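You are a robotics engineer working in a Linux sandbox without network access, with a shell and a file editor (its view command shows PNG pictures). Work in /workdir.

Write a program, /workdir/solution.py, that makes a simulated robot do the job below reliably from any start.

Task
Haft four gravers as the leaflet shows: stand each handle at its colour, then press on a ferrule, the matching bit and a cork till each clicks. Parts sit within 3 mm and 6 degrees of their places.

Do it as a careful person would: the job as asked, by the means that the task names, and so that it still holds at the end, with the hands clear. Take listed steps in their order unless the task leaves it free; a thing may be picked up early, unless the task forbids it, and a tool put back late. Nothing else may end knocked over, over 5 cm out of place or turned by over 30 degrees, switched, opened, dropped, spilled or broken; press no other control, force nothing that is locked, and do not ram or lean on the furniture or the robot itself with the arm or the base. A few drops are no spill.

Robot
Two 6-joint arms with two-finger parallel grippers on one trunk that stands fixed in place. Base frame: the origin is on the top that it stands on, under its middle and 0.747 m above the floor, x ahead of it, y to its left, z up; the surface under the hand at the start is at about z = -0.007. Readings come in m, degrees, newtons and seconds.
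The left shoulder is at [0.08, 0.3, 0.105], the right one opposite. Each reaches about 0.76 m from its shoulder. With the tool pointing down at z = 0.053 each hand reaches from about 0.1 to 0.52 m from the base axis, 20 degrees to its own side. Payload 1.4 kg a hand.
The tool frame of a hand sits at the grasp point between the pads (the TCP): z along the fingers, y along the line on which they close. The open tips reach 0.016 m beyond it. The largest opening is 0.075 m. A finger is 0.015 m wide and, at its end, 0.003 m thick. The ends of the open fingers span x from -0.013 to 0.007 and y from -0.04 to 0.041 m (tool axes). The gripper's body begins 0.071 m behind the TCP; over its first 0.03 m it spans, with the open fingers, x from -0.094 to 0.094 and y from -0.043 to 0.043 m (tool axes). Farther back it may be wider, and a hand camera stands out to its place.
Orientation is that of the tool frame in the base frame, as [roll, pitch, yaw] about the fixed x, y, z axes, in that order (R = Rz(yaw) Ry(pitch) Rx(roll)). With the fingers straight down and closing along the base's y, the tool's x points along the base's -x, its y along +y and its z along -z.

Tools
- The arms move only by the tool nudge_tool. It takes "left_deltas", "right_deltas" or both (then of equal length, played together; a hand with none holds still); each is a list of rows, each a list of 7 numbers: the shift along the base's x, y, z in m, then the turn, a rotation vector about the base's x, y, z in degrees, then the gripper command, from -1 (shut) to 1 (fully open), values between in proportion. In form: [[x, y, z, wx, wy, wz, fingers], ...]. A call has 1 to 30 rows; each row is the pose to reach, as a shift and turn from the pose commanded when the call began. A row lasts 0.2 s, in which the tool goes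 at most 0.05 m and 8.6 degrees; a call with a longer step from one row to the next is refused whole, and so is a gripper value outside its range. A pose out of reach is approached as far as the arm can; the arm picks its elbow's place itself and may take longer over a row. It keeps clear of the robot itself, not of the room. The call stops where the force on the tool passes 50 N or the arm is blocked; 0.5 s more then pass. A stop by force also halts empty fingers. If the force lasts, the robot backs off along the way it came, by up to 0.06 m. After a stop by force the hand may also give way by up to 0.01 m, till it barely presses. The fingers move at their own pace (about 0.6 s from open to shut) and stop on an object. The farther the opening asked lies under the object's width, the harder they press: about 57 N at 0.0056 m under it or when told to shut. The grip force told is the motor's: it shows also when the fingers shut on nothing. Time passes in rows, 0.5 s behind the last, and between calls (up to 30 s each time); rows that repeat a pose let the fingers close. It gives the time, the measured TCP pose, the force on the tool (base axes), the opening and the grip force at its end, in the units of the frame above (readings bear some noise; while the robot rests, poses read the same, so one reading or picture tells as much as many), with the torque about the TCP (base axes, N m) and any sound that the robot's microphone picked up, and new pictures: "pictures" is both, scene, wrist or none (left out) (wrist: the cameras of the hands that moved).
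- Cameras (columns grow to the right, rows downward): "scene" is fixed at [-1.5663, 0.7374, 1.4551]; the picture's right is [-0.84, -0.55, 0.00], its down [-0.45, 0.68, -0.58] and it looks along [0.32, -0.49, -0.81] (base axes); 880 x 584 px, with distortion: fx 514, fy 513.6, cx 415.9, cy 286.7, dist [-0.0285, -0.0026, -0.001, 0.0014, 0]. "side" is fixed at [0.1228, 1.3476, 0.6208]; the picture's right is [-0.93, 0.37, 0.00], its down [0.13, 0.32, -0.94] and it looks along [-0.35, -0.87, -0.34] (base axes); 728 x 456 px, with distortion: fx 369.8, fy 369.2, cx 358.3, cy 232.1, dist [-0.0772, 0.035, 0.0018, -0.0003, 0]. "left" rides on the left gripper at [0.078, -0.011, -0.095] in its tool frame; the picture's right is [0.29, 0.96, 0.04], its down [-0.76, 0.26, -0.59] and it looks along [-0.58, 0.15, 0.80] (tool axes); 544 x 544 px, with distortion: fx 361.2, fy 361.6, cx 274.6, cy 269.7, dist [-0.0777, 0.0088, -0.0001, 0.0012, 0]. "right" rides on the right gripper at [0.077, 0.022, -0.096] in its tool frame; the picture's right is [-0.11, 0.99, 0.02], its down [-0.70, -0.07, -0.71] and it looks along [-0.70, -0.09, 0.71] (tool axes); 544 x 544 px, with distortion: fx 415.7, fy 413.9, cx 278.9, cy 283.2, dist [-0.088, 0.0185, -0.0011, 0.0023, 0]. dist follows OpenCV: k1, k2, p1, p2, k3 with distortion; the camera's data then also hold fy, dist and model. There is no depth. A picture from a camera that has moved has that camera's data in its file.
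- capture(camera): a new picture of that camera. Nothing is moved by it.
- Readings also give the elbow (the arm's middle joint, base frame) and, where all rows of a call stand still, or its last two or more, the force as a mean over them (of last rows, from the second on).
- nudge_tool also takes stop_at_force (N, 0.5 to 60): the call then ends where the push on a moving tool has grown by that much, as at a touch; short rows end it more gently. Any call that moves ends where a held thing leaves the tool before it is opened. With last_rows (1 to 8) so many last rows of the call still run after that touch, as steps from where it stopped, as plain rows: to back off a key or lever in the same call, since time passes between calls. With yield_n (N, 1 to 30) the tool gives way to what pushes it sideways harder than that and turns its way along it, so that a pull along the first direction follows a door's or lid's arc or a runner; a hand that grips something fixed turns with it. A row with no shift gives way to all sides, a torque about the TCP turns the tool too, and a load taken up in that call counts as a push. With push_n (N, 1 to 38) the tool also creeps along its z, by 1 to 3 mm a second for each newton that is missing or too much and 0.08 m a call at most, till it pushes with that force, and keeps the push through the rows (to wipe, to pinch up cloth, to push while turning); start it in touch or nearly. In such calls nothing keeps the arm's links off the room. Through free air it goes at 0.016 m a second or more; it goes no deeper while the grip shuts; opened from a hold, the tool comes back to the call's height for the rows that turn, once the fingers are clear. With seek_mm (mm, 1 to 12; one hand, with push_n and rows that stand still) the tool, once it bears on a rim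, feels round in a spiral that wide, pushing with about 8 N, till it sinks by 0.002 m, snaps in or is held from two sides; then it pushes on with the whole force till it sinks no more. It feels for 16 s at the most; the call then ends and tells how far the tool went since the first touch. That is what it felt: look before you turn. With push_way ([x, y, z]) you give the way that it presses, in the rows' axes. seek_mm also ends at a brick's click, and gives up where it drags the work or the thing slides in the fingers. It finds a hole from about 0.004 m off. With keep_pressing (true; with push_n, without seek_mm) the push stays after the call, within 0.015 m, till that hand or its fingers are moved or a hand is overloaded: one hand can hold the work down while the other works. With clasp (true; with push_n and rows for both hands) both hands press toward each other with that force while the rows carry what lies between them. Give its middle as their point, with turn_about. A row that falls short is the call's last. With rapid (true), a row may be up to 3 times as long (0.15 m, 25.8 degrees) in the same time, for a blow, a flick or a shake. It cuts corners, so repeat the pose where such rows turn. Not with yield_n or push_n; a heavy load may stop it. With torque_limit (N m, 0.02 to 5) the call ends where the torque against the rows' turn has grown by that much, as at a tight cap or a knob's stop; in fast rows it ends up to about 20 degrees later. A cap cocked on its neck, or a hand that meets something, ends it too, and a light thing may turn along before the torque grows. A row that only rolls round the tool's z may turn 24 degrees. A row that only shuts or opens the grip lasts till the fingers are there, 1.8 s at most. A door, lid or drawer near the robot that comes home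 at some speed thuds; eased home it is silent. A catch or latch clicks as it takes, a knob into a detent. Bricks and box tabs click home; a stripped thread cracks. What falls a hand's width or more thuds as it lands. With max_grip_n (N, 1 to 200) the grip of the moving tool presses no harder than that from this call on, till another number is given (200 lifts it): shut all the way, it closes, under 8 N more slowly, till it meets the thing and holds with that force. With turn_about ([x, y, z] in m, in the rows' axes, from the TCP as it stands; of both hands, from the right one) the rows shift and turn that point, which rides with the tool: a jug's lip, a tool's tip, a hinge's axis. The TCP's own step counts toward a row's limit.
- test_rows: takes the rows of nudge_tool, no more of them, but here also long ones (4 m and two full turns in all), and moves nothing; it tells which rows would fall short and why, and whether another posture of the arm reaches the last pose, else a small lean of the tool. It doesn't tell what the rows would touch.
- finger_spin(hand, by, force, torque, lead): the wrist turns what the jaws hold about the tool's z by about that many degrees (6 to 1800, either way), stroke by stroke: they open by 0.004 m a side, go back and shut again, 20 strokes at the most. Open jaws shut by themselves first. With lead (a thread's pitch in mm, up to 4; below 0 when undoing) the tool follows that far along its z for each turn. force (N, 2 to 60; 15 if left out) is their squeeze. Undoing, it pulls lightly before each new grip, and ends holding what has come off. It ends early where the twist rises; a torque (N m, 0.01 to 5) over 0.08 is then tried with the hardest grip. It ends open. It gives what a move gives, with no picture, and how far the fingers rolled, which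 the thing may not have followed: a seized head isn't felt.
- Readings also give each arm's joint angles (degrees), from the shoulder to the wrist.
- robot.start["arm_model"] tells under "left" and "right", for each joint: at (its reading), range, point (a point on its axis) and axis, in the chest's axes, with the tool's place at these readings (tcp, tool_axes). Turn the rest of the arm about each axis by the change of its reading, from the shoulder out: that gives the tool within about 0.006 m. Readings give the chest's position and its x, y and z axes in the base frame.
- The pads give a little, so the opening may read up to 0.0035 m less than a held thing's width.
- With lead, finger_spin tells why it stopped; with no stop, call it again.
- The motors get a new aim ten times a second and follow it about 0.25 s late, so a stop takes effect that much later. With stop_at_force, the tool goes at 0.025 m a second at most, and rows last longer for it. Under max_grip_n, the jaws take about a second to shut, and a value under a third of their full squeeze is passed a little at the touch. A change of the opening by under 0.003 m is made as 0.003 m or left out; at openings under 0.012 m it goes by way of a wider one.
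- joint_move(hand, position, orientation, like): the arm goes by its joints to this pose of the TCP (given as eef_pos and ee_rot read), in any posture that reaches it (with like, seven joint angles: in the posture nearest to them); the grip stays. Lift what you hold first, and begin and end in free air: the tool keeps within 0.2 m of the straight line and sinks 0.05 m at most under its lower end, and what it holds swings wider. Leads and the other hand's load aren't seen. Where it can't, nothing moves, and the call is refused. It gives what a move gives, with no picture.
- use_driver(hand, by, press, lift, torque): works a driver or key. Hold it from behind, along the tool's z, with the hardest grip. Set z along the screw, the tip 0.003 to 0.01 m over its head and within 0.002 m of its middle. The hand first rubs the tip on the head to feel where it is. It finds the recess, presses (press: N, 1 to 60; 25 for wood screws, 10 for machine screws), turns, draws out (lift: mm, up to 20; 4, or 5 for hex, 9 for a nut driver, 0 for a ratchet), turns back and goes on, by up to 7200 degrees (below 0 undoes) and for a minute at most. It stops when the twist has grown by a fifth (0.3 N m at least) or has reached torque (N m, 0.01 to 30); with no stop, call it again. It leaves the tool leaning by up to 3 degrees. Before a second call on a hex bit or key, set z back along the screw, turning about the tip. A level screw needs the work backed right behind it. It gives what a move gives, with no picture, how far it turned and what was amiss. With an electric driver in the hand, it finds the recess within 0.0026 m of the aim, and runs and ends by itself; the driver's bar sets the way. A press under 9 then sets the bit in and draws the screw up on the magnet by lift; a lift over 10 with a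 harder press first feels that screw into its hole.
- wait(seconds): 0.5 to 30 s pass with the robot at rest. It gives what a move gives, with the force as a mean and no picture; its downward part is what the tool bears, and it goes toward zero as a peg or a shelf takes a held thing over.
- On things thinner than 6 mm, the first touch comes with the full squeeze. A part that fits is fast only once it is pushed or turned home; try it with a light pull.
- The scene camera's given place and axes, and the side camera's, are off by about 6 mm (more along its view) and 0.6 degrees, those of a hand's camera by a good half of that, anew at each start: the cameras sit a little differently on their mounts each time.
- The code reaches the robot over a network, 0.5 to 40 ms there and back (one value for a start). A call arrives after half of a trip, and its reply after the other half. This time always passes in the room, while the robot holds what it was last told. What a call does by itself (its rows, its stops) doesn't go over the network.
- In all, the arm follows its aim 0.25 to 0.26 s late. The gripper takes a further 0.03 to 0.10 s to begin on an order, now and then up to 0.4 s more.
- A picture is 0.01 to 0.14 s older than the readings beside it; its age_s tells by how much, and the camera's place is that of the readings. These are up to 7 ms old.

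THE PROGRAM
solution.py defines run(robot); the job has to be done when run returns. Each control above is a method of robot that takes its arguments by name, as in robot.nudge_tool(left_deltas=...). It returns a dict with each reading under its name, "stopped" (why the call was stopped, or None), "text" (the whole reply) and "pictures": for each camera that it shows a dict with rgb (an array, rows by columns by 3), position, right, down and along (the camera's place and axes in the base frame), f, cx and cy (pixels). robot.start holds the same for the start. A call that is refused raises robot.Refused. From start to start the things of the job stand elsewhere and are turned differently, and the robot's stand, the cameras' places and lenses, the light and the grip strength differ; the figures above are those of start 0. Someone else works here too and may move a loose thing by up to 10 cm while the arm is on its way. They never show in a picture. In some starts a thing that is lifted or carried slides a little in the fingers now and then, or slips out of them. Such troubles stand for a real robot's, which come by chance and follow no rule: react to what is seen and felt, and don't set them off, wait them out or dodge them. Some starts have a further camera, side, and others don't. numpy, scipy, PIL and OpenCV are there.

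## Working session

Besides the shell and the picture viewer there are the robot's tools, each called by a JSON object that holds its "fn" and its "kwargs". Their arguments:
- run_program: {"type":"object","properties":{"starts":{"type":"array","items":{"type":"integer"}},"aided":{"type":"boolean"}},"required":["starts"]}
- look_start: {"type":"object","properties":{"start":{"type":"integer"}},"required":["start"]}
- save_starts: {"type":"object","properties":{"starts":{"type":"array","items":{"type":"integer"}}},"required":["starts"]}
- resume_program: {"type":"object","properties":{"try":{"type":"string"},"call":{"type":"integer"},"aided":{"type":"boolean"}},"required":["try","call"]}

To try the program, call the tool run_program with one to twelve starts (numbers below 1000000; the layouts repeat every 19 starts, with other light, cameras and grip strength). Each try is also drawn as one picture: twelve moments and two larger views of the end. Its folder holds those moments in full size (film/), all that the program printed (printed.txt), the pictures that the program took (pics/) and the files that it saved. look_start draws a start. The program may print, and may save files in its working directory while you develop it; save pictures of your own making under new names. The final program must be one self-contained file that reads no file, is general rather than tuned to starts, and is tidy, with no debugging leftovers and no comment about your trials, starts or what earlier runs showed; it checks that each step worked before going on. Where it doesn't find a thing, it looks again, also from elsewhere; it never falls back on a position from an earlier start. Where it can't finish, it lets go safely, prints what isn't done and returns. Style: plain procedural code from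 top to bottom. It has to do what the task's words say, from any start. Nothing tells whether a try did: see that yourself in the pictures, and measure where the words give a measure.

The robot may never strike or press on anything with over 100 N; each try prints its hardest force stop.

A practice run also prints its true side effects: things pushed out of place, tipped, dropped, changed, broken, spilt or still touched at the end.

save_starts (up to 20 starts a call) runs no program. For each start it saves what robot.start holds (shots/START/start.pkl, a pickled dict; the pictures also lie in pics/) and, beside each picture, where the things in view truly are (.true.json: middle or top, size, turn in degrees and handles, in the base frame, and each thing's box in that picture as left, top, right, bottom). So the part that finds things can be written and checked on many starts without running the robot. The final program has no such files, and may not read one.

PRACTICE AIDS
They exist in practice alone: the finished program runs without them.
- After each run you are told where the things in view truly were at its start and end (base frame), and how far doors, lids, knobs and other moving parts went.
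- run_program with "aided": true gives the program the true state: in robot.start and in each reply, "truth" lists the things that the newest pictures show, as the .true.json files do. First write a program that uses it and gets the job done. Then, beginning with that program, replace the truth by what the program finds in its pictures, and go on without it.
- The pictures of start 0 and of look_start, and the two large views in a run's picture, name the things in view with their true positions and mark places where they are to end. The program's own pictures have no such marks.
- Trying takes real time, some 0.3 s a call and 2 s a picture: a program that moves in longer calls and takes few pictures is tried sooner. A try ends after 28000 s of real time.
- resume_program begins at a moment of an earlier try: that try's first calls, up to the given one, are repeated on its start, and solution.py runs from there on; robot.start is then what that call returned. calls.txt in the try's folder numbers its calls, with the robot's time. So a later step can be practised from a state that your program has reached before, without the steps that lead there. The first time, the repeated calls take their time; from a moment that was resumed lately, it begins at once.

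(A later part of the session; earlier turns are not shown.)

```bash
cd /workdir && cat src/p2_vision.py src/p3_model.py
```

```text
# ---------------------------------------------------------------- pictures

def read_tool(reply, hand):
    return frame(reply[hand + "_eef_pos"], Rotation.from_euler("xyz", reply[hand + "_ee_rot"], degrees=True).as_matrix())


def make_view(reply, hand):
    picture = reply["pictures"][hand]
    return dict(hand=hand, image=np.asarray(picture["rgb"], np.float32), width=reply[hand + "_width"],
                focal=np.array([picture["f"], picture.get("fy", picture["f"])]),
                centre=np.array([picture["cx"], picture["cy"]]), dist=np.array(picture.get("dist", np.zeros(5))))


def project(view, points):
    local = (points - view["camera"][:3, 3]) @ view["camera"][:3, :3]
    depth = np.maximum(local[..., 2], 1e-4)
    x, y = np.clip(local[..., 0] / depth, -1.3, 1.3), np.clip(local[..., 1] / depth, -1.3, 1.3)
    r2 = x * x + y * y
    k1, k2, p1, p2 = view["dist"][:4]
    radial = 1 + k1 * np.minimum(r2, 1.6) + k2 * np.minimum(r2, 1.6) ** 2
    bent = np.stack([x * radial + 2 * p1 * x * y + p2 * (r2 + 2 * x * x),
                     y * radial + p1 * (r2 + 2 * y * y) + 2 * p2 * x * y], -1)
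    return bent * view["focal"] + view["centre"]


def sample(image, pixels):
    flat = np.asarray(pixels, np.float32).reshape(-1, 2)
    padded = np.zeros((len(flat) // 512 + 1, 512, 2), np.float32)
    padded.reshape(-1, 2)[:len(flat)] = flat
    values = cv2.remap(image, padded, None, cv2.INTER_LINEAR, borderMode=cv2.BORDER_REPLICATE)
    return values.reshape((-1,) + image.shape[2:])[:len(flat)].reshape(pixels.shape[:-1] + image.shape[2:])


def in_picture(view, pixels, border=3):
    return ((pixels > border) & (pixels < np.array(view["image"].shape[1::-1]) - 1 - border)).all(-1)


def behind_fingers(view, points, margin=0.7 * MM):
    """Which points the gripper hides from its own camera."""
    mount = job[view["hand"]]["mount"]
    eye = mount[:3, 3]
    ray = (points - view["camera"][:3, 3]) @ view["camera"][:3, :3] @ mount[:3, :3].T + 1e-9
    half = view["width"] / 2
    hidden = np.zeros(points.shape[:-1], bool)
    for axis, plane in ((0, FINGER_FRONT), (1, half), (1, -half)):
        share = (plane - eye[axis]) / ray[..., axis]
        x, y, z = np.moveaxis(eye + share[..., None] * ray, -1, 0)
        outward = np.abs(y) - half
        blade = ((z < FINGER_Z[-1] + margin) & (x < FINGER_FRONT + margin)
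                 & (x > np.interp(z, FINGER_Z, FINGER_BACK) - margin)
                 & (outward > -margin) & (outward < np.interp(z, FINGER_Z, FINGER_THICK) + margin))
        hidden |= (share > 0) & (share < 1) & (blade | ((z < FINGER_Z[0]) & (x < FINGER_FRONT + margin)))
    return hidden


def in_sight(view, points):
    return in_picture(view, project(view, points)) & ~behind_fingers(view, points)


# ---------------------------------------------------------------- edge models
# An edge model has a row for each point: place, direction along the edge, direction across it,
# and the weights of the colour step across it (all zero for a step of any kind).

def edge_rows(place, along, across, step=(0, 0, 0)):
    return np.hstack(np.broadcast_arrays(place, along, across, step)).astype(float)


def carry_edges(pose, edges):
    axes = pose[:3, :3].T
    return np.c_[carry(pose, edges[:, :3]), edges[:, 3:6] @ axes, edges[:, 6:9] @ axes, edges[:, 9:]]


def line_edges(start, end, across, step, spacing):
    start, end = np.array(start, float), np.array(end, float)
    count = max(1, round(np.linalg.norm(end - start) / spacing))
    return edge_rows(start + (np.arange(count)[:, None] + 0.5) / count * (end - start), unit(end - start), across, step)


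def rectangle_edges(xs, ys, z, step, spacing):
    corners = np.array([(xs[0], ys[0], z), (xs[1], ys[0], z), (xs[1], ys[1], z), (xs[0], ys[1], z)])
    return [line_edges(a, b, unit(np.cross(b - a, UP)), step, spacing)
            for a, b in zip(corners, np.roll(corners, -1, 0))]


def circle_edges(centre, radius, count, step=(0, 0, 0), across=None):
    angle = (np.arange(count) + 0.4) * 2 * np.pi / count
    radial = np.c_[np.cos(angle), np.sin(angle), 0 * angle]
    return edge_rows(centre + radius * radial, np.cross(UP, radial), radial if across is None else across, step)


def scaled_edges(pose, rows):
    edges = np.vstack(rows)
    edges[:, :3] *= job["mm"]
    return carry_edges(pose, edges)


def board_edges():
    both = np.array([-1, 1])
    rows = rectangle_edges(both * FELT_HALF[0], both * FELT_HALF[1], 0, (3, -3, 0), 5)
    rows += rectangle_edges(both * BOARD_HALF[0], both * BOARD_HALF[1], -RIM_DROP, (-2, -2, -1), 11)
    rows += rectangle_edges(both * RACK_HALF_X, RACK_Y, RACK_TOP, (-2, 0, 0), 8)
    return scaled_edges(job["board"], rows)


def holder_edges(pose):
    both = np.array([-1, 1])
    rows = rectangle_edges(HOLDER_X, both * HOLDER_HALF_Y, HOLDER_TOP, (-2, 0, -1), 5)
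    for index, colour in enumerate(job["sockets"]):
        y = socket_y(index)
        rows += rectangle_edges((HOLDER_X[0], TAB_X), y + both * TAB_HALF_Y, HOLDER_TOP, LEAVING[colour], 4.5)[:3]
        if not job["stacks"][index]:
            rows.append(circle_edges([SOCKET_X, y, HOLDER_TOP], SOCKET_RADIUS, 24, (1.2, 1.2, 1.2)))
    return scaled_edges(pose, rows)


def leaflet_edges(pose):
    return carry_edges(pose, np.vstack(rectangle_edges((0, LEAFLET_LENGTH), (-LEAFLET_HALF, LEAFLET_HALF), 0, (0, -1, -2), 8 * MM)))


def finger_edges(width):
    rows = []
    for side in (1, -1):
        outline = (FINGER_OUTLINE * MM + [0, width / 2, 0]) * [1, side, 1]
        acrosses = [(0, side, 0), (0, side, 0), (0, 0, 1), (0, -side, 0), (0, -side, 0)]
        for start, end, across in zip(outline, outline[1:], acrosses):
            spacing = min(1.5 * MM, np.linalg.norm(end - start) / 6)
            rows.append(line_edges(start, end, across, (1.5, 1, 0.3), spacing))
    return np.vstack(rows)


def part_edges(part, pose, eye):
    """The outline and the circles of a turned part that can be seen from `eye`."""
    shape = SHAPES[part["kind"]]
    heights, radii = np.array(shape["wall"], float).T
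    foot = frame(point_on(part["kind"], pose, 0), pose[:3, :3])
    eye = carry(np.linalg.inv(foot), eye) / job["mm"]
    rows = [circle_edges(z * UP, r, int(10 + 2.6 * r)) for z, r in shape["rims"]]
    if shape["bore"]:
        rows.append(circle_edges(shape["bore"][0] * UP, shape["bore"][1], 20, (1, 1, 1)))
    if shape["band"]:
        for z, way in zip(shape["band"], (-UP, UP)):
            r = np.interp(z, heights, radii)
            rows.append(circle_edges(z * UP, r, int(16 + 2.6 * r), LEAVING[part["colour"]], way))
    z = np.arange(0.9, heights[-1] - 0.5, 1.5)
    r = np.interp(z, heights, radii)
    slope = (np.interp(z + 0.4, heights, radii) - np.interp(z - 0.4, heights, radii)) / 0.8
    cosine = (r + slope * (eye[2] - z)) / (np.hypot(eye[0], eye[1]) + 1e-9)
    z, r, slope, cosine = (a[(np.abs(cosine) < 1) & (np.abs(slope) < 1), None] for a in (z, r, slope, cosine))
    for side in (1, -1):
        angle = np.arctan2(eye[1], eye[0]) + side * np.arccos(cosine)
        radial = np.c_[np.cos(angle), np.sin(angle), 0 * angle]
        rows.append(edge_rows(r * radial + z * UP, unit(slope * radial + UP), radial))
    edges = np.vstack(rows)
    way = edges[:, None, :3] + unit(eye - edges[:, None, :3]) * np.geomspace(0.6, 80, 22)[:, None]
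    off_axis = np.hypot(way[..., 0], way[..., 1])
    solid = (way[..., 2] > 0.1) & (way[..., 2] < heights[-1] - 0.5) & (off_axis < np.interp(way[..., 2], heights, radii) - 0.2)
    if part["kind"] == "handle":
        solid &= way[..., 2] < shape["bore"][0] - 0.1
    return scaled_edges(foot, [edges[~solid.any(1)]])


# ---------------------------------------------------------------- fitting edge models to pictures

def edge_pixels(view, edges):
    """Where the edge points lie in the picture, and the unit normals across them."""
    pixels = project(view, edges[:, :3])
    along = unit(project(view, edges[:, :3] + 1e-4 * edges[:, 3:6]) - pixels)
    normals = along[:, ::-1] * [-1, 1]
    across = project(view, edges[:, :3] + 1e-4 * edges[:, 6:9]) - pixels
    return pixels, normals * np.where((normals * across).sum(1) < 0, -1, 1)[:, None]


def edge_hits(view, pixels, normals, steps, reach):
    """Offsets and strengths of the best colour steps found along each normal."""
    offsets = np.arange(-reach - 3, reach + 4)
    line = pixels[:, None] + offsets[:, None] * normals[:, None]
    sideways = normals[:, None, ::-1] * [-1, 1]
    profile = np.mean([sample(view["image"], line + k * sideways) for k in (-1.2, 0, 1.2)], 0)
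    slope = np.linalg.norm(profile[:, 3:-1] - profile[:, 1:-3], axis=2)
    change = np.log(profile[:, 5:-1] + 12) - np.log(profile[:, 1:-5] + 12)
    strength = np.where(steps.any(1)[:, None], (change * steps[:, None]).sum(2), 2.2 * np.linalg.norm(change, axis=2))
    before, here, after = slope[:, :-2], slope[:, 1:-1], slope[:, 2:]
    strength *= (here >= before) & (here > after) & (here > 5) & (strength > 0.3) & in_picture(view, line[:, 3:-3], 2)
    offsets = offsets[3:-3] + 0.5 * (before - after) / np.minimum(before - 2 * here + after, -1e-6)
    best = np.argsort(-strength, axis=1)[:, :2 + min(4, reach // 4)]
    strength, offsets = np.take_along_axis(strength, best, 1), np.take_along_axis(offsets, best, 1)
    return np.where(strength > 0, offsets, 999), np.minimum(strength, 1)


def settle_twists(twists, slopes, offsets, strength, prior, so_far, sigmas):
    """Robust least squares from several first guesses; gives the best twist, its information and misfits."""
    for sigma in sigmas:
        weight = strength / (1 + ((offsets - (twists @ slopes.T)[..., None]) / sigma) ** 2) ** 2
        chosen = offsets[np.arange(len(offsets)), weight.argmax(2)]
        weighted = slopes.T * weight.max(2)[:, None] / (2 * sigma) ** 2
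        information = weighted @ slopes + prior
        twists = np.linalg.solve(information, weighted @ chosen[..., None] - (prior @ so_far)[:, None])[..., 0]
    misfit = chosen - twists @ slopes.T
    total = twists + so_far
    best = np.argmax((weight.max(2) / (1 + (misfit / (2 * sigma)) ** 2)).sum(1) - 0.3 * (total @ prior * total).sum(1))
    return twists[best], information[best], misfit[best]


def fit_edges(pose, covariance, sightings, sign=1):
    """Refine `pose` so that the (view, edge model) pairs of sightings(pose) lie on edges of the pictures.

    With sign -1 the pose is that of the camera. Gives the pose, its covariance, and how many
    edge points were found and how many were looked for.
    """
    prior = np.zeros((7, 7))
    prior[:6, :6], prior[6, 6] = np.linalg.inv(covariance), 0.25 ** -2
    total, fitted = np.zeros(7), pose
    for reach, sigmas in ((None, None), (6, (2.5, 1.8, 1.2, 0.8)), (3, (0.8, 0.6, 0.5))):
        looks = []
        for view, edges in sightings(fitted):
            edges = edges[in_picture(view, project(view, edges[:, :3]))]
            pixels, normals = edge_pixels(view, edges)
            shift = np.stack([((project(view, edges[:, :3] + 1e-5 * way) - pixels) * normals).sum(1) / 1e-5
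                              for way in np.eye(3)], 1) * sign
            slopes = np.c_[shift, np.cross(edges[:, :3] - fitted[:3, 3], shift), np.ones(len(edges))]
            looks.append((view, pixels + total[6] * normals, normals, edges[:, 9:], slopes))
        slopes = np.vstack([look[4] for look in looks] + [np.zeros((0, 7))])
        if len(slopes) < 12:
            return dict(pose=pose, covariance=covariance, found=0, sought=len(slopes), share=0.0)
        twists = np.zeros((1, 7))
        first = reach is None
        if first:
            twists = np.random.default_rng(0).normal(size=(1500, 7)) @ np.linalg.cholesky(np.linalg.inv(prior)).T
            twists[0] = 0
            reach = int(np.clip(2.5 * np.percentile((twists[:200] @ slopes.T).std(0), 85) + 2, 4, 60))
            sigmas = np.geomspace(max(1.2, reach / 7), max(0.8, reach / 30), 7)
        offsets, strength = map(np.vstack, zip(*(edge_hits(*look[:4], reach) for look in looks)))
        if first:
            grid = np.arange(-reach, reach + 1)
            table = (strength[..., None] / (1 + ((offsets[..., None] - grid) / sigmas[0]) ** 2)).max(1)
            cells = np.clip(np.rint(twists @ slopes.T).astype(int) + reach, 0, 2 * reach)
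            votes = table[np.arange(len(table)), cells].sum(1)
            twists = twists[np.r_[0, np.argsort(-votes)[:14]]]
        twist, information, misfit = settle_twists(twists, slopes, offsets, strength, prior, total, sigmas)
        total += twist
        fitted = nudged(pose, total[:6])
    found = int((np.abs(misfit) < 1).sum())
    return dict(pose=fitted, covariance=np.linalg.inv(information)[:6, :6], found=found, sought=len(misfit),
                share=found / len(misfit))


def visible_edges(view, edges, solids):
    edges = edges[in_sight(view, edges[:, :3])]
    return view, edges[~hidden_by(solids, view["camera"][:3, 3], edges[:, :3])]


def fit_part(part, pose, covariance, views):
    solids = fixed_solids()[2:] + other_solids(part)
    return fit_edges(pose, covariance, lambda at: [
        visible_edges(view, part_edges(part, at, view["camera"][:3, 3]), solids) for view in views])


def fit_mount(mount, views):
    """Where the camera truly sits in the tool frame, from the fingers' outline."""
    covariance = turned_spread(spread([4 * MM, 4 * MM, 8 * MM], 0.4 * DEG), mount[:3, :3])
    return fit_edges(mount, covariance,
                     lambda at: [(dict(view, camera=at), finger_edges(view["width"])) for view in views], -1)


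# ---------------------------------------------------------------- where the hands truly are
# An arm's errors have a row each for the twist of its foot, the twist of its tool, and the joints'
# offsets, sag, play under gravity and play against the last motion. job["doubt"] is the covariance
# of the board's twist, the size factor and both arms' errors.

def twist_frame(twist, pivot):
    axes = turn(twist[..., 3:])
    return frame(twist[..., :3] + pivot - axes @ pivot, axes)


def joint_errors(hand, joints, way, errors):
    pose, points, directions = arm_chain(hand, joints)
    places = np.concatenate([points[..., 2:5, :], carry(pose, [-0.03, 0, -0.1])[..., None, :]], -2)
    masses = np.triu(np.ones((6, 4)), -2) * ARM_MASSES
    levers = masses @ places - masses.sum(1)[:, None] * points
    torques = (np.cross(levers, -9.8 * UP) * directions).sum(-1)
    return errors[..., 2, :] + errors[..., 3, :] * torques + errors[..., 4, :] * np.tanh(torques / 0.05) + errors[..., 5, :] * way


def true_tool(hand, joints, way=0, errors=None):
    errors = job[hand]["errors"] if errors is None else errors
    pose = arm_chain(hand, joints + joint_errors(hand, joints, way, errors))[0]
    return twist_frame(errors[..., 0, :], ARM_FOOT * [1, SIDE[hand], 1]) @ pose @ twist_frame(errors[..., 1, :], -0.1 * UP)


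def joints_for(hand, pose):
    """The joint readings at which the tool truly is at `pose`."""
    errors = job[hand]["errors"]
    bare = (np.linalg.inv(twist_frame(errors[0], ARM_FOOT * [1, SIDE[hand], 1])) @ pose
            @ np.linalg.inv(twist_frame(errors[1], -0.1 * UP)))
    bent = solve_joints(hand, bare)
    return bent - joint_errors(hand, bent - errors[2], 0, errors)


def forget_errors():
    deviations = np.r_[0.02, 0.02, 0.007, 1e-5, 1e-5, 0.06, 0.025, np.ravel(ERROR_SPREAD), np.ravel(ERROR_SPREAD)]
    job["doubt"] = np.diag(deviations ** 2)


def expected_camera(view):
    """The camera's pose by the arm's readings, and how it depends on all that is in doubt."""
    hand = view["hand"]
    errors = job[hand]["errors"]
    trials = errors + 1e-5 * np.eye(errors.size + 1, errors.size, -1).reshape((-1,) + errors.shape)
    cameras = true_tool(hand, view["joints"], view["way"], trials) @ job[hand]["mount"]
    turns = Rotation.from_matrix(cameras[1:, :3, :3] @ cameras[0, :3, :3].T).as_rotvec()
    by_arm = np.c_[cameras[1:, :3, 3] - cameras[0, :3, 3], turns].T / 1e-5
    lever = cameras[0, :3, 3] - job["board"][:3, 3]
    by_board = -np.eye(6, 7)
    by_board[:3, 3:] = np.c_[np.cross(lever, np.eye(3)).T, -lever]
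    return cameras[0], np.c_[by_board, by_arm * (hand == "left"), by_arm * (hand == "right")]


def locate(view, least=60, learn=True):
    """Set the view's camera by the board's edges where they show, and correct the arm's errors by it."""
    camera, slopes = expected_camera(view)
    edges = board_edges() if job["holder"] is None else np.vstack([board_edges(), holder_edges(job["holder"])])
    edges = edges[~hidden_by(other_solids(), camera[:3, 3], edges[:, :3])]
    view["camera"], view["located"] = camera, False
    for shift, angle, needed in ((0.4 * MM, 0.1 * DEG, least), (3 * MM, 1.0 * DEG, max(least, 120))):
        covariance = slopes @ job["doubt"] @ slopes.T + spread(shift, angle)
        fit = fit_edges(camera, covariance, lambda at: [visible_edges(dict(view, camera=at), edges, [])], -1)
        if fit["found"] >= needed and fit["share"] > 0.55:
            view["camera"], view["located"] = fit["pose"], True
            break
    if view["located"] and learn:
        gain = job["doubt"] @ slopes.T @ np.linalg.inv(covariance)
        change = gain @ twist_between(camera, fit["pose"])
        job["doubt"] -= gain @ (covariance - fit["covariance"]) @ gain.T
        board = nudged(job["board"], change[:6])
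        if job["holder"] is not None:
            job["holder"] = board @ np.linalg.inv(job["board"]) @ job["holder"]
        job["board"] = board
        job["mm"] *= 1 + change[6]
        for hand, part in zip(SIDE, np.split(change[7:], 2)):
            job[hand]["errors"] += part.reshape(6, 6)
    return view["located"]
```

```bash
cd /workdir && cat src/p4_find.py src/p5_motion.py
```

```text
# ---------------------------------------------------------------- finding things

def likeness(colours, name):
    logs = np.log(colours + 8)
    hue = np.array(HUES[name], np.float32)
    return np.exp(-0.5 * (((logs[..., ::2] - logs[..., 1:2] - hue[:2]) / hue[2:]) ** 2).sum(-1))


def colours_at(views, points):
    """The colour of each point in each view, and how much that view counts for it."""
    colours = np.zeros((len(views),) + points.shape, np.float32)
    weights = np.zeros(colours.shape[:-1], np.float32)
    for view, colour, weight in zip(views, colours, weights):
        pixels = project(view, points)
        seen = in_picture(view, pixels)
        seen[seen] = ~behind_fingers(view, points[seen], 2 * MM)
        colour[seen] = sample(cv2.blur(view["image"], (3, 3)), pixels[seen])
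        weight[seen] = np.minimum(1, 0.28 / np.linalg.norm(points[seen] - view["camera"][:3, 3], axis=1)) ** 4
    return colours, weights / (weights.sum(0) + 0.2)


def rebalance(hand, views, gain):
    job[hand]["gain"] *= gain
    for view in views:
        view["image"] *= gain


def balance_on_fingers(hand, views):
    """Take the camera's colour cast out: the fingers are grey."""
    z, side = combinations(np.linspace(-35, -5, 40) * MM, [1, -1])
    colours = []
    for view in views:
        y = side * (view["width"] + np.interp(z, FINGER_Z, FINGER_THICK)) / 2
        colours.append(sample(view["image"], project(dict(view, camera=job[hand]["mount"]), np.c_[0 * z + FINGER_FRONT, y, z])))
    grey = np.vstack(colours).mean(0)
    rebalance(hand, views, grey.mean() / grey)


def balance_on_holder(hand, views):
    """Bring both cameras to the same colours and brightness: the holder's top is grey."""
    x, y = combinations(np.linspace(-25, 25, 20), SOCKET_PITCH * np.arange(-1, 2))
    colours, weights = colours_at(views, carry(job["holder"], np.c_[x, y, 0 * x + HOLDER_TOP] * job["mm"]))
    if weights.any():
        rebalance(hand, views, HOLDER_GREY / np.median(colours[weights > 0], 0))


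def match_rectangle(views, hue, height, xs, half_y):
    """The level pose at which a rectangle best covers a patch of this hue."""
    colours, weights = colours_at(views, TABLE + height * UP)
    votes = (weights * (np.minimum(likeness(colours, hue), 0.6) - 0.25)).sum(0)
    patch = np.stack(np.mgrid[-115:116, -115:116, :1], -1)[:, :, 0] * CELL
    best = (-np.inf, None)
    for yaw in np.arange(-60, 61, 2) * DEG:
        x, y, _ = np.moveaxis(patch @ turn(yaw * UP), -1, 0)
        beyond = np.maximum(np.maximum(xs[0] - x, x - xs[1]), np.abs(y) - half_y)
        score = cv2.filter2D(votes, -1, 2.0 * (beyond < 0) - (beyond < 0.025), borderType=cv2.BORDER_CONSTANT)
        if score.max() > best[0]:
            best = (score.max(), frame(TABLE.reshape(-1, 3)[score.argmax()] + height * UP, turn(yaw * UP)))
    return best[1]


def fit_holder(pose, shift, angle, views):
    solids = other_solids()
    fit = fit_edges(pose, spread([shift, shift, 1e-5], [1e-4, 1e-4, angle]),
                    lambda at: [visible_edges(view, holder_edges(at), solids) for view in views])
    if fit["found"] > 50 and fit["share"] > 0.55:
        job["holder"] = fit["pose"]
        return True
    return False


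def find_holder(views):
    mm = job["mm"]
    guess = match_rectangle(views, "grey", job["board"][2, 3] + HOLDER_TOP * mm, np.array(HOLDER_X) * mm, HOLDER_HALF_Y * mm)
    return any(fit_holder(pose, 5 * MM, 3 * DEG, views) for pose in (shifted(guess, -HOLDER_TOP * mm * UP), job["board"]))


def read_tabs(views):
    tabs = np.c_[np.full(4, (HOLDER_X[0] + TAB_X) / 2), socket_y(np.arange(4)), np.full(4, HOLDER_TOP)]
    colours, weights = colours_at(views, carry(job["holder"], tabs * job["mm"]))
    votes = np.stack([(weights * likeness(colours, colour)).sum(0) for colour in COLOURS], 1)
    job["sockets"] = [COLOURS[index] for index in linear_sum_assignment(-np.sqrt(votes))[1]]


def find_leaflet(views):
    guess = match_rectangle(views, "grey", table_height() + LEAFLET_LIFT, (0, 1), LEAFLET_HALF)
    guess = guess @ frame([0, 0, 0], turn([0, -LEAFLET_SLOPE, 0]))
    fits = [fit_edges(guess @ frame([0, aside, 0]), spread([5 * MM, 15 * MM, 1e-5], [1e-4, 1e-4, 2 * DEG]),
                      lambda at: [visible_edges(view, leaflet_edges(at), []) for view in views]) for aside in (0, -0.04, 0.04)]
    job["leaflet"] = max(fits, key=lambda fit: fit["found"])["pose"]


def calibrate(views):
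    """Find the board, the parts' size, both arms' errors, the holder and the leaflet from the first views."""
    own = {hand: [view for view in views if view["hand"] == hand] for hand in SIDE}
    for hand in SIDE:
        job[hand]["mount"] = fit_mount(job[hand]["mount"], own[hand])["pose"]
        balance_on_fingers(hand, own[hand])
    for view in views:
        view["camera"] = true_tool(view["hand"], view["joints"]) @ job[view["hand"]]["mount"]
    job["board"] = match_rectangle(views, "felt", 5 * MM, np.array([-1, 1]) * FELT_HALF[0] * MM, FELT_HALF[1] * MM)
    for _ in range(2):
        forget_errors()
        waiting = sorted(views, key=lambda view: -in_sight(view, board_edges()[:, :3]).sum())
        for least in (160, 110, 60):
            waiting = [view for view in waiting if not locate(view, least)]
        located = [view for view in views if view["located"]]
        if any(sum(view["hand"] == hand for view in located) < 2 for hand in SIDE) or not find_holder(located):
            return False
    job["doubt"] -= job["doubt"][:, :7] @ np.linalg.solve(job["doubt"][:7, :7], job["doubt"][:7])
    for view in views:
        locate(view, learn=False)
    located = [view for view in views if view["located"]]
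    for hand in SIDE:
        balance_on_holder(hand, own[hand])
    read_tabs(located)
    find_leaflet(located)
    return True


def nearest_views(views, point, count):
    seeing = [view for view in views if in_sight(view, point[None])[0]]
    return sorted(seeing, key=lambda view: np.linalg.norm(view["camera"][:3, 3] - point) - 0.06 * view["located"])[:count]


def likely_spots(part, colours, weights, points):
    """Where several views agree on a patch of the part's hue, best first."""
    cue = likeness(colours, part["colour"] or part["kind"])
    if part["kind"] == "cork":
        cue = np.minimum(cue, 0.5) * colours[..., 0] / 100
    size = 0.7 * radius_of(part["kind"]) / CELL
    score = np.zeros(points.shape[:-1], np.float32)
    for level, (votes, looks) in enumerate(zip((weights * cue).sum(0), weights.sum(0))):
        narrow, wide = (cv2.GaussianBlur(np.dstack([votes, looks]), (0, 0), blur) for blur in (size, 2 * size))
        score[level] = narrow[..., 0] - wide[..., 0] * narrow[..., 1] / (wide[..., 1] + 0.01)
    score[distances(fixed_solids() + other_solids(), points, 4 * MM) < 3 * MM] = 0
    spots = []
    while len(spots) < (12 if part["kind"] == "cork" else 3) and score.max() > 0.015:
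        spots.append(points.reshape(-1, 3)[score.argmax()])
        score[np.linalg.norm((points - spots[-1])[..., :2], axis=-1) < 14 * MM] = 0
    return spots


def ways_to_lie(kind):
    """Directions of a part's axis, in groups from the most to the least usual."""
    level = np.arange(0, 360 if SHAPES[kind]["band"] else 180, 18 if SHAPES[kind]["band"] else 30) * DEG
    level = np.c_[np.cos(level), np.sin(level), 0 * level]
    return [[UP], level, np.vstack([level + 0.35 * UP, level - 0.35 * UP])]


def examine(part, spot, views):
    """The best fit of the part with its colour at this spot."""
    kind, band = part["kind"], SHAPES[part["kind"]]["band"]
    views = nearest_views(views, spot, 4)
    best = dict(share=0)
    for axes in ways_to_lie(kind) if len(views) > 1 else []:
        for axis in axes:
            pose = frame(spot, axes_along(axis))
            if band:
                pose = shifted(pose, spot - point_on(kind, pose, np.mean(band)))
            upright = axis[2] > 0.9
            covariance = spread([3 * MM, 3 * MM, 1.2 * MM], 1.5 * DEG if upright else np.array([4, 4, 8]) * DEG)
            fit = fit_part(part, resting(kind, pose), covariance, views)
            if fit["share"] > 0.8 * best["share"]:
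                fit = fit_part(part, fit["pose"], covariance / 4, views)
            if fit["found"] > 50 and fit["share"] > best["share"]:
                best = fit
        if best["share"] > SURE_SHARE:
            break
    return best


def hole_evidence(part, views):
    """Above zero if the views put the cork's hole in its foot, below zero if in its top."""
    pose, evidence = part["pose"], 0.0
    solids = fixed_solids() + other_solids(part)
    for end in (-1, 1):
        rings = np.stack([circle_edges(end * length_of("cork") / 2 * UP, radius * MM, 12)[:, :3] for radius in (1.2, 5.6)])
        rings = carry(pose, rings)
        for view in views:
            ray = view["camera"][:3, 3] - rings[0, 0]
            facing = end * unit(ray) @ pose[:3, 2]
            open_to_view = in_sight(view, rings) & ~hidden_by(solids, view["camera"][:3, 3], rings)
            if facing > 0.3 and open_to_view[0].all() and open_to_view[1].mean() > 0.6:
                middle, ring = sample(view["image"], project(view, rings)).sum(-1)
                darkness = np.log(np.median(ring[open_to_view[1]]) / np.median(middle))
                evidence -= end * np.clip(darkness / 0.2 - 1, -1, 2) * min(1, facing * 0.3 / np.linalg.norm(ray)) ** 2
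    return evidence


def orient_cork(part, views):
    part["hole"] += hole_evidence(part, views)
    if part["hole"] < 0:
        part.update(pose=frame(part["pose"][:3, 3], axes_along(-part["pose"][:3, 2])), hole=-part["hole"])


def find_parts(views):
    """Look in the views for the parts whose place is not known."""
    points = TABLE + (ground_height(TABLE, fixed_solids()[:2]) + np.array([6, 14, 23, 32])[:, None, None] * MM)[..., None] * UP
    colours, weights = colours_at(views, points)
    tried = []
    for part in [part for part in job["parts"] if part["pose"] is None]:
        for spot in likely_spots(part, colours, weights, points):
            if any(name == name_of(part) and np.linalg.norm(spot - other) < 5 * MM for name, other in tried):
                continue
            tried.append((name_of(part), spot))
            fit = examine(part, spot, views)
            if fit["share"] > LEAST_SHARE:
                part.update(pose=frame(fit["pose"][:3, 3], axes_along(fit["pose"][:3, 2])), hole=0.0)
                if part["kind"] == "cork":
                    orient_cork(part, views)
                break


def name_of(part):
    return f"{part['colour']} {part['kind']}" if part["colour"] else part["kind"]
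SURE_SHARE, LEAST_SHARE = 0.7, 0.6


# ---------------------------------------------------------------- moving
# Friction holds each joint back from its aim by bias + lag * (direction of its last motion).

def begin(robot):
    job.clear()
    job.update(robot=robot, mm=MM, sockets=list(COLOURS), stacks=[[], [], [], []], parts=[])
    for hand in SIDE:
        tool, picture = read_tool(robot.start, hand), robot.start["pictures"][hand]
        axes = Rotation.from_matrix(np.c_[picture["right"], picture["down"], picture["along"]]).as_matrix()
        joints = solve_joints(hand, tool)
        job[hand] = dict(joints=joints, aim=joints, way=np.zeros(6), bias=np.zeros(6), lag=JOINT_LAG.copy(),
                         opening=FULL_OPENING, width=robot.start[hand + "_width"], held=None, gain=np.ones(3),
                         errors=np.zeros((6, 6)), mount=np.linalg.inv(tool) @ frame(picture["position"], axes))


def send(hand, aims, **options):
    """Play a row for each joint aim. Tells whether all of them were played."""
    arm = job[hand]
    grip = float(np.clip(2 * arm["opening"] / FULL_OPENING - 1, -1, 1))
    for first in range(0, len(aims), 30):
        batch = np.array(aims[first:first + 30])
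        start = arm_chain(hand, arm["aim"])[0]
        rows = [(twist_between(start, pose) / np.repeat([1, DEG], 3)).tolist() + [grip] for pose in arm_chain(hand, batch)[0]]
        reply = job["reply"] = job["robot"].nudge_tool(**{hand + "_deltas": rows}, **options)
        joints = solve_joints(hand, read_tool(reply, hand))
        arm.update(joints=joints, aim=batch[-1], width=reply[hand + "_width"], force=np.array(reply[hand + "_ft_force"]),
                   way=np.clip(arm["way"] + (joints - arm["joints"]) / (0.15 * DEG), -1, 1))
        if reply["stopped"] or "out of reach" in reply["text"]:
            arm["aim"] = joints + arm["bias"]
            return False
    return True


def lead_along(hand, path):
    """Aims that make the joints follow `path` in spite of their friction."""
    arm = job[hand]
    pending = np.clip(arm["aim"] - arm["joints"] - arm["bias"], -1.5 * arm["lag"], 1.5 * arm["lag"])
    if np.abs(path[-1] - arm["joints"]).max() > 1.5 * DEG:
        pending *= 0
    lead, last, aims = np.zeros(6), arm["joints"], []
    for joints in path:
        way = np.sign(joints - last) * (np.abs(joints - last) > JOINT_STEP)
        lead = np.where(way, way * np.maximum(arm["lag"], way * pending), lead)
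        last = np.where(way, joints, last)
        aims.append(np.where(lead, joints, last) + arm["bias"] + lead)
    return aims


def follow(hand, path, **options):
    """Go through free air along a path of joint readings, and learn the joints' friction from where it ends."""
    arm = job[hand]
    before, aims = arm["joints"], lead_along(hand, path)
    if not send(hand, aims + aims[-1:], **options):
        return False
    way = np.sign(aims[-1] - path[-1] - arm["bias"])
    short = (arm["aim"] - arm["joints"] - arm["bias"]) * way - arm["lag"]
    short = np.clip(short, -JOINT_LAG, JOINT_LAG) * (np.abs(arm["joints"] - before) > 0.2 * DEG)
    arm["lag"] = np.clip(arm["lag"] + 0.12 * short, 0.3 * JOINT_LAG, 3 * JOINT_LAG)
    arm["bias"] = arm["bias"] + 0.12 * short * way
    return True


def tool_pose(hand):
    return true_tool(hand, job[hand]["joints"], job[hand]["way"])


def paced(hand, corners, step):
    """Rows along the straight joint paths between `corners`, at most `step` long, with a soft start and end."""
    fine = np.vstack([np.linspace(a, b, 40) for a, b in zip(corners, corners[1:])])
    poses = arm_chain(hand, fine)[0]
    angles = Rotation.from_matrix(poses[1:, :3, :3] @ np.swapaxes(poses[:-1, :3, :3], 1, 2)).magnitude()
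    way = np.r_[0, np.cumsum(np.maximum(np.linalg.norm(np.diff(poses[:, :3, 3], axis=0), axis=1), 0.3 * angles) + 1e-9)]
    speeds = np.ones(1)
    while speeds.sum() * step / 3 < way[-1]:
        count = np.arange(1, len(speeds) + 2)
        speeds = np.minimum(3, np.minimum(count, count[::-1]))
    marks = np.cumsum(speeds) / speeds.sum() * way[-1]
    return np.stack([np.interp(marks, way, column) for column in fine.T], 1)


def straight_path(hand, pose):
    """Joint readings that take the tool along a straight line to `pose`."""
    arm = job[hand]
    start = tool_pose(hand)
    path = joints_for(hand, nudged(start, np.linspace(0, 1, 7)[1:, None] * twist_between(start, pose)))
    play = arm["errors"][5]
    ahead = path - arm["joints"] - play * arm["way"]
    return [arm["joints"], *(path - play * np.clip(arm["way"] + ahead / (0.05 * DEG), -1, 1))]


def reach(hand, pose, step=20 * MM, within=None):
    """Go straight to `pose`, and correct till the tool is `within` that distance of it."""
    for _ in range(1 if within is None else 3):
        path = straight_path(hand, pose)
        if joint_room(np.array(path[1:])).min() < 0 or not follow(hand, paced(hand, path, step)):
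            return False
        miss = twist_between(tool_pose(hand), pose)
        if within is None or max(np.linalg.norm(miss[:3]), 0.03 * np.linalg.norm(miss[3:])) < within:
            break
    return True


def trim(hand, local, goal, within=0.3 * MM):
    """Bring the tool's point `local` over `goal` by the wrist alone, which makes the finest steps.

    Gives the turn of the shoulder that lowers the point onto the goal from there.
    """
    arm = job[hand]
    for attempt in range(9):
        point = carry(tool_pose(hand), local)
        slopes = jacobian(hand, arm["joints"], point)[:3, [1, 3, 4]]
        turns = np.linalg.solve(slopes, goal - point)
        wanted = turns * (np.linalg.norm(slopes * turns, axis=0) > within * (1 + 0.12 * attempt))
        if not wanted[1:].any() or attempt == 8:
            return turns[0]
        follow(hand, [arm["joints"] + [0, 0, 0, wanted[1], wanted[2], 0]])


def push(hand, point, force, sink=0.0):
    """Press straight down with `force` at `point`, as it would be after sinking by `sink`."""
    arm = job[hand]
    slopes = jacobian(hand, arm["joints"], point)
    onward = np.linalg.solve(slopes, np.r_[-UP, 0, 0, 0])
    aim = (arm["joints"] + arm["bias"] + sink * onward - force * slopes[2] / JOINT_STIFFNESS
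           + arm["lag"] * np.tanh(2 * onward) * (force > 0))
    aims = paced(hand, [arm["aim"], np.clip(aim, JOINT_LOW, JOINT_HIGH)], 12 * MM)
    return send(hand, [*aims, aims[-1], aims[-1]])


def set_fingers(hand, opening, **options):
    job[hand]["opening"] = opening
    send(hand, [job[hand]["aim"]] * 4, **options)


def photograph(hand):
    arm = job[hand]
    send(hand, [arm["aim"]], pictures="wrist")
    view = make_view(job["reply"], hand)
    view["image"] *= arm["gain"]
    return dict(view, joints=arm["joints"], way=arm["way"])


def look(hand):
    view = photograph(hand)
    locate(view)
    return view
```

```bash
cd /workdir && cat dev.py e5.py lib.py t8.py t2.py m2.py
```

```text
# ---- dev only
import pickle,time
np.set_printoptions(precision=2,suppress=True,linewidth=220)
LOG=[]
def say(*a): print(len(LOG)-1,*a,file=open('say.txt','a'))
class Spy:
    def __init__(s,r): s.r=r; s.start=r.start; s.Refused=r.Refused; LOG.append(dict(r.start))
    def nudge_tool(s,**k):
        r=s.r.nudge_tool(**k); d=dict(r); d['args']=k; d['before']={h:{n:np.copy(job[h][n]) for n in('aim','joints','bias','lag','way')} for h in SIDE}; LOG.append(d)
        x=[l for l in r['text'].split('\n') if not l.startswith(('left_','right_','chest','time_s','left joints','right joints'))]
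        if x or r['stopped']: say('   !!',r['stopped'],x)
        return r
def dump(): pickle.dump((LOG,{k:v for k,v in job.items() if k!='robot'}),open('log.pkl','wb'))
def truth_parts(T):
    P=[]
    for t in T:
        kind={'handle':'handle','ferrule':'ferrule','bit':'bit','guard':'cork'}.get(t['name'].split()[-1])
        if kind: P.append(dict(kind=kind,colour=t['name'].split()[0] if kind in('handle','bit') else None,pose=frame(t['centre']),tilt=t['tilt'],yaw=t['yaw']))
    return P
def jgo(h,q): return follow(h,paced(h,[job[h]['joints'],np.array(q)],.04))
def go(h,T):
    q=joints_for(h,T)
    if joint_room(q)<0: say('UNREACH',q/DEG); raise SystemExit
    return jgo(h,q)
def st(h,tag):
    r=job['reply']; a=job[h]; say(tag,h,'t',r['time_s'],'tcp',tool_pose(h)[:3,3]*1000,'F',r[h+'_ft_force'],r[h+'_moment'],'w',r[h+'_width'],r[h+'_grasp_force'],'lead',(a['aim']-a['joints'])/DEG)
def pick(h,p,tipz,R,op):
    def G(): return frame(point_on(p['kind'],p['pose'],tipz)-R@[.001,0,.016],R)
    job[h]['opening']=op
    go(h,frame([*G()[:2,3],.13],R)); reach(h,shifted(G(),.03*UP)); v=look(h)
    f=fit_part(p,p['pose'],spread([2*MM,2*MM,.5*MM],.5*DEG),[v]); p['pose']=f['pose']; say('pre',v['located'],f['found'],f['sought'])
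    reach(h,shifted(G(),.01*UP),within=2*MM); reach(h,G(),step=.006,within=1*MM); st(h,'at'); say('miss',twist_between(tool_pose(h),G())*1000)
    look(h); set_fingers(h,0); st(h,'shut'); v=look(h)
    f=fit_part(p,p['pose'],spread(2*MM,3*DEG),[v]); inc=np.linalg.inv(v['camera'])@f['pose']; say('held',f['found'],f['sought'],twist_between(p['pose'],f['pose'])*1000)
    reach(h,shifted(tool_pose(h),.03*UP),step=.01); reach(h,frame([*G()[:2,3],.135],R)); v=look(h)
    f=fit_part(p,v['camera']@inc,spread(1.5*MM,3*DEG),[v]); say('lifted',f['found'],f['sought'],twist_between(v['camera']@inc,f['pose'])*1000,np.sqrt(np.diag(f['covariance']))*1000)
    return job[h]['mount']@np.linalg.inv(v['camera'])@f['pose']
def over(h,p,hold,spot,R):
    def T(gap):
        a=(R@hold[:3,:3])[:,2]; R2=turn(np.cross(a,UP))@R
        return frame(spot+gap*UP-R2@point_on(p['kind'],hold,0),R2)
    t=T(.025); go(h,frame([*t[:2,3],max(.135,t[2,3])],t[:3,:3]))
    for gap in (.015,.004):
        reach(h,T(gap),within=2*MM); v=look(h); tp=v['camera']@np.linalg.inv(job[h]['mount'])
        f=fit_part(p,tp@hold,spread(1*MM,2*DEG),[v]); say('over',v['located'],f['found'],f['sought'],twist_between(tp@hold,f['pose'])*1000); hold=np.linalg.inv(tp)@f['pose']
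    loc=point_on(p['kind'],hold,0); goal=carry(tool_pose(h)@np.linalg.inv(tp),spot); say('res',(goal-spot)*1000)
    sh=trim(h,loc,goal); say('trimmed',(carry(tool_pose(h),loc)-goal)*1000)
    q=job[h]['joints']; send(h,lead_along(h,np.linspace(q,q+[0,sh+.8*DEG,0,0,0,0],6))); say('lowered',(carry(tool_pose(h),loc)-goal)*1000,job[h]['force'])
    return T
def body(robot):
    begin(Spy(robot)); V=[]
    for h,s in SIDE.items():
        reach(h,frame([.37,s*.32,.16],tool_axes(0,5*DEG)),.04)
        for q in ([38,0,94,84,110,-55],[62,16,78,84,110,-35]): jgo(h,np.array(q)*DEG); V.append(photograph(h))
        for p,hd,tl in (([.22,s*.04,.165],-20,5),([.3,s*.2,.18],-70,35)): go(h,frame(p,tool_axes(s*hd*DEG,tl*DEG))); V.append(photograph(h))
        go(h,frame([.25,s*.36,.17],tool_axes(0,10*DEG)))
    say(calibrate(V),job['board'][:3,3],job['mm'])
    P=[p for p in truth_parts(robot.start['truth']) if not p['tilt']]
    for p in P: p['pose']=fit_part(p,p['pose'],spread(3*MM,.5*DEG),V)['pose']
    get=lambda k,c=None:[p for p in P if p['kind']==k and p['colour']==c][0]
    h='left'; R=tool_axes(-30*DEG,15*DEG); H=get('handle','red')
    hold=pick(h,H,22,R,.045); sock=carry(job['board'],np.array([SOCKET_X,socket_y(0),HOLDER_TOP])*job['mm'])
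    T=over(h,H,hold,sock,R)
    for d in (-.019,):
        send(h,lead_along(h,paced(h,straight_path(h,T(d)),.004))); st(h,'in%g'%d)
    set_fingers(h,.045); reach(h,shifted(tool_pose(h),.07*UP),.01); v=look(h)
    f=fit_part(H,frame(sock+(SOCKET_FLOOR-HOLDER_TOP+33.75)*job['mm']*UP),spread([.5*MM,.5*MM,4*MM],1*DEG),[v]); H['pose']=f['pose']
    say('seated',f['found'],f['sought'],carry(np.linalg.inv(job['board']),point_on('handle',f['pose'],0))/job['mm'],f['pose'][:2,2]/DEG)
    reach(h,frame([*tool_pose(h)[:2,3],.135],R))
    R=tool_axes(-30*DEG,30*DEG)
    F=get('ferrule'); hold=pick(h,F,4.5,R,.034); T=over(h,F,hold,point_on('handle',H['pose'],67.5),R)
    press(h,T,F,hold)
    set_fingers(h,.034); reach(h,shifted(tool_pose(h),.04*UP),.01); look(h); go(h,frame([.25,.36,.17],tool_axes(0,10*DEG)))
    h='right'; R=tool_axes(65*DEG,33*DEG); Bt=get('bit','red'); hold=pick(h,Bt,26,R,.03)
    go(h,frame([.3,-.15,.18],R)); T=over(h,Bt,hold,point_on('handle',H['pose'],67.5),R)
    press(h,T,Bt,hold)
    set_fingers(h,.03); reach(h,shifted(tool_pose(h),-.05*R[:,2]),.01); v=look(h)
    f=fit_part(Bt,frame(point_on('handle',H['pose'],67.5-18+46.4)),spread(2*MM,1*DEG),[v]); Bt['pose']=f['pose']; say('bit',f['found'],f['sought'],carry(np.linalg.inv(job['board']),point_on('bit',f['pose'],0))/job['mm'],f['pose'][:2,2]/DEG)
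    reach(h,shifted(tool_pose(h),-.05*R[:,2])); go(h,frame([.25,-.36,.17],tool_axes(0,10*DEG)))
    h='left'; R=tool_axes(-75*DEG,35*DEG); C=get('cork'); go(h,frame([.38,.2,.2],R)); go(h,frame([.42,.04,.2],R))
    hold=pick(h,C,8,R,.034); go(h,frame([.42,.04,.205],R)); T=over(h,C,hold,point_on('bit',Bt['pose'],92.8),R)
    press(h,T,C,hold)
    set_fingers(h,.034); reach(h,shifted(tool_pose(h),-.05*R[:,2]),.01); v=look(h)
def press(h,T,p,hold):
    for n,sink in ((1,.005),(1,.005),(2,.005),(3,.003),(6,0),(10,0),(14,0),(18,0),(22,0),(26,0),(30,0),(34,0)):
        push(h,point_on(p['kind'],tool_pose(h)@hold,0),n,sink); r=job['reply']; say('push',n,-twist_between(tool_pose(h),T(0))*1000,r[h+'_ft_force'],r[h+'_moment'],(job[h]['aim']-job[h]['joints'])/DEG)
        if 'heard' in r: break
    photograph(h)
    for n in (n/2,2,0):
        push(h,point_on(p['kind'],tool_pose(h)@hold,0),n); say('relax',-twist_between(tool_pose(h),T(0))*1000,job[h]['force'])
    photograph(h)
def run(robot):
    try: body(robot)
    finally: dump()
import glob,pickle,sys,time
for _f in sorted(glob.glob('/workdir/src/p*.py')): exec(compile(open(_f).read(),_f,'exec'))
from mont import montage
np.set_printoptions(precision=2,suppress=True,linewidth=200)
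def given_cam(r,h):
    p=r['pictures'][h]; return frame(p['position'],Rotation.from_matrix(np.c_[p['right'],p['down'],p['along']]).as_matrix())
def overlay(view,pts,box=None,z=1,col=(0,255,255),im=None):
    u=project(view,pts)
    if box is None: x0=y0=0; w=view['image'].shape[0]
    elif box=='auto':
        lo,hi=np.clip(u.min(0),0,543),np.clip(u.max(0),0,543); w=int(max(hi-lo)*1.3+10); x0,y0=((lo+hi)/2-w/2).astype(int); z=400/w
    else: x0,y0,w=box
    im=cv2.warpAffine(view['image'].astype(np.uint8),np.array([[z,0,-x0*z],[0,z,-y0*z]],float),(int(w*z),int(w*z)),flags=cv2.INTER_CUBIC)
    for p in u: cv2.circle(im,tuple(np.round((p-[x0,y0])*z*8).astype(int)),8,col,-1,cv2.LINE_AA,3)
    return im

import json
def truth_of(start):
    T=[]
    for f in sorted(glob.glob(f'/workdir/shots/{start}/pics/*.true.json')):
        for t in json.load(open(f))['things']:
            if not any(t['name']==u['name'] and t['centre']==u['centre'] for u in T): T.append(t)
    return T
def load_old(run,last=99):
    L=pickle.load(open(f'/workdir/runs/{run}/log.pkl','rb'))
    job.clear(); job.update(mm=MM,sockets=[None]*4,holder=None,stacks=[[],[],[],[]],parts=[])
    V=[]
    for i,r in enumerate(L[:last]):
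        if i==0 or not r['pictures']: continue
        h=list(r['pictures'])[0]; v=make_view(r,h); v['i']=i
        v['joints']=solve_joints(h,read_tool(r,h)); v['way']=np.clip((v['joints']-solve_joints(h,read_tool(L[i-1],h)))/(.3*DEG),-1,1); V.append(v)
    for h in SIDE:
        m0=np.linalg.inv(read_tool(L[0],h))@given_cam(L[0],h); job[h]=dict(mount=m0,errors=np.zeros((6,6)),gain=np.ones(3))
    return L,V
def truth_parts(T):
    P=[]
    for t in T:
        kind={'handle':'handle','ferrule':'ferrule','bit':'bit','guard':'cork'}.get(t['name'].split()[-1])
        if not kind: continue
        P.append(dict(kind=kind,colour=t['name'].split()[0] if kind in('handle','bit') else None,pose=frame(t['centre']),tilt=t['tilt'],yaw=t['yaw']))
    return P
import lib
from lib import *
_ex=lib.examine
def ex(part,spot,views):
    t=time.process_time(); f=_ex(part,spot,views)
    print('  ',name_of(part),(spot*1000).round(),'%.2f'%f['share'],f.get('found'),f['pose'][:3,2].round(2) if 'pose' in f else '','%.1fs'%(time.process_time()-t)) if f['share']<.75 or part['kind']=='cork' else 0
    return f
lib.examine=ex
for st in map(int,sys.argv[1:]):
    L,V=load_old(f'004_start{st}')
    t=time.process_time(); ok=calibrate(V); print(st,ok,'%.1fs'%(time.process_time()-t),job['leaflet'][:3,3]*1000,twist_between(job['board'],job['holder'])*1000,job['sockets'])
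    job['parts']=[dict(kind=k,colour=c if SHAPES[k]['band'] else None,pose=None) for k in SHAPES for c in COLOURS]
    t=time.process_time(); find_parts(V); print('%.1fs'%(time.process_time()-t),'missing',[name_of(p) for p in job['parts'] if p['pose'] is None])
    print([(p['pose'][:3,3].round(3).tolist(),p['pose'][:3,2].round(1).tolist(),round(float(p['hole']),1)) for p in job['parts'] if p['kind']=='cork' and p['pose'] is not None])
    print([(t['centre'],t['tilt'],t['yaw']) for t in truth_of(st) if 'cork' in t['name']])
from lib import *
for st in (0,1,4,10,13):
    L,V=load_old(f'004_start{st}')
    t=time.process_time(); ok=calibrate(V); t=time.process_time()-t
    b=[(x['name'],x['centre'],x['size'],x['yaw']+90) for x in truth_of(st)+[u for r in L for u in r.get('truth',[])] if 'board' in x['name']][:1]
    print(st,ok,'%.1fs'%t,job['board'][:3,3]*1000,Rotation.from_matrix(job['board'][:3,:3]).as_rotvec()/DEG,job['mm']*483000,b,[int(v['located']) for v in V])
    R=np.array([twist_between(expected_camera(v)[0],v['camera']) for v in V]); print('  res',R.std(0)*np.r_[[1000]*3,[57.3]*3])
    for h in SIDE: print('  ',job[h]['gain'],np.median(np.vstack([colours_at(v,carry(job['board'],np.c_[np.linspace(-.1,.1,30),np.ones(30)*.13,np.zeros(30)])) for v in V if v['hand']==h]),0))
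import sys,pickle,numpy as np
from mont import montage
L,J=pickle.load(open(sys.argv[1]+'/log.pkl','rb'))[:2]
cols,size=int(sys.argv[2]),int(sys.argv[3]); ims=[];lab=[]; crop=None
for a in sys.argv[4:]:
    if ',' in a: crop=list(map(int,a.split(','))); continue
    lo,hi=(map(int,a.split('-')) if '-' in a else (int(a),int(a)))
    for i in range(lo,min(hi+1,len(L))):
        for c,p in L[i]['pictures'].items():
            im=p['rgb']
            if crop: im=im[crop[1]:crop[1]+crop[2],crop[0]:crop[0]+crop[2]]
            ims.append(im); lab.append(f"{i} {c}")
montage(ims,'v/m.png',cols,size,lab)
```

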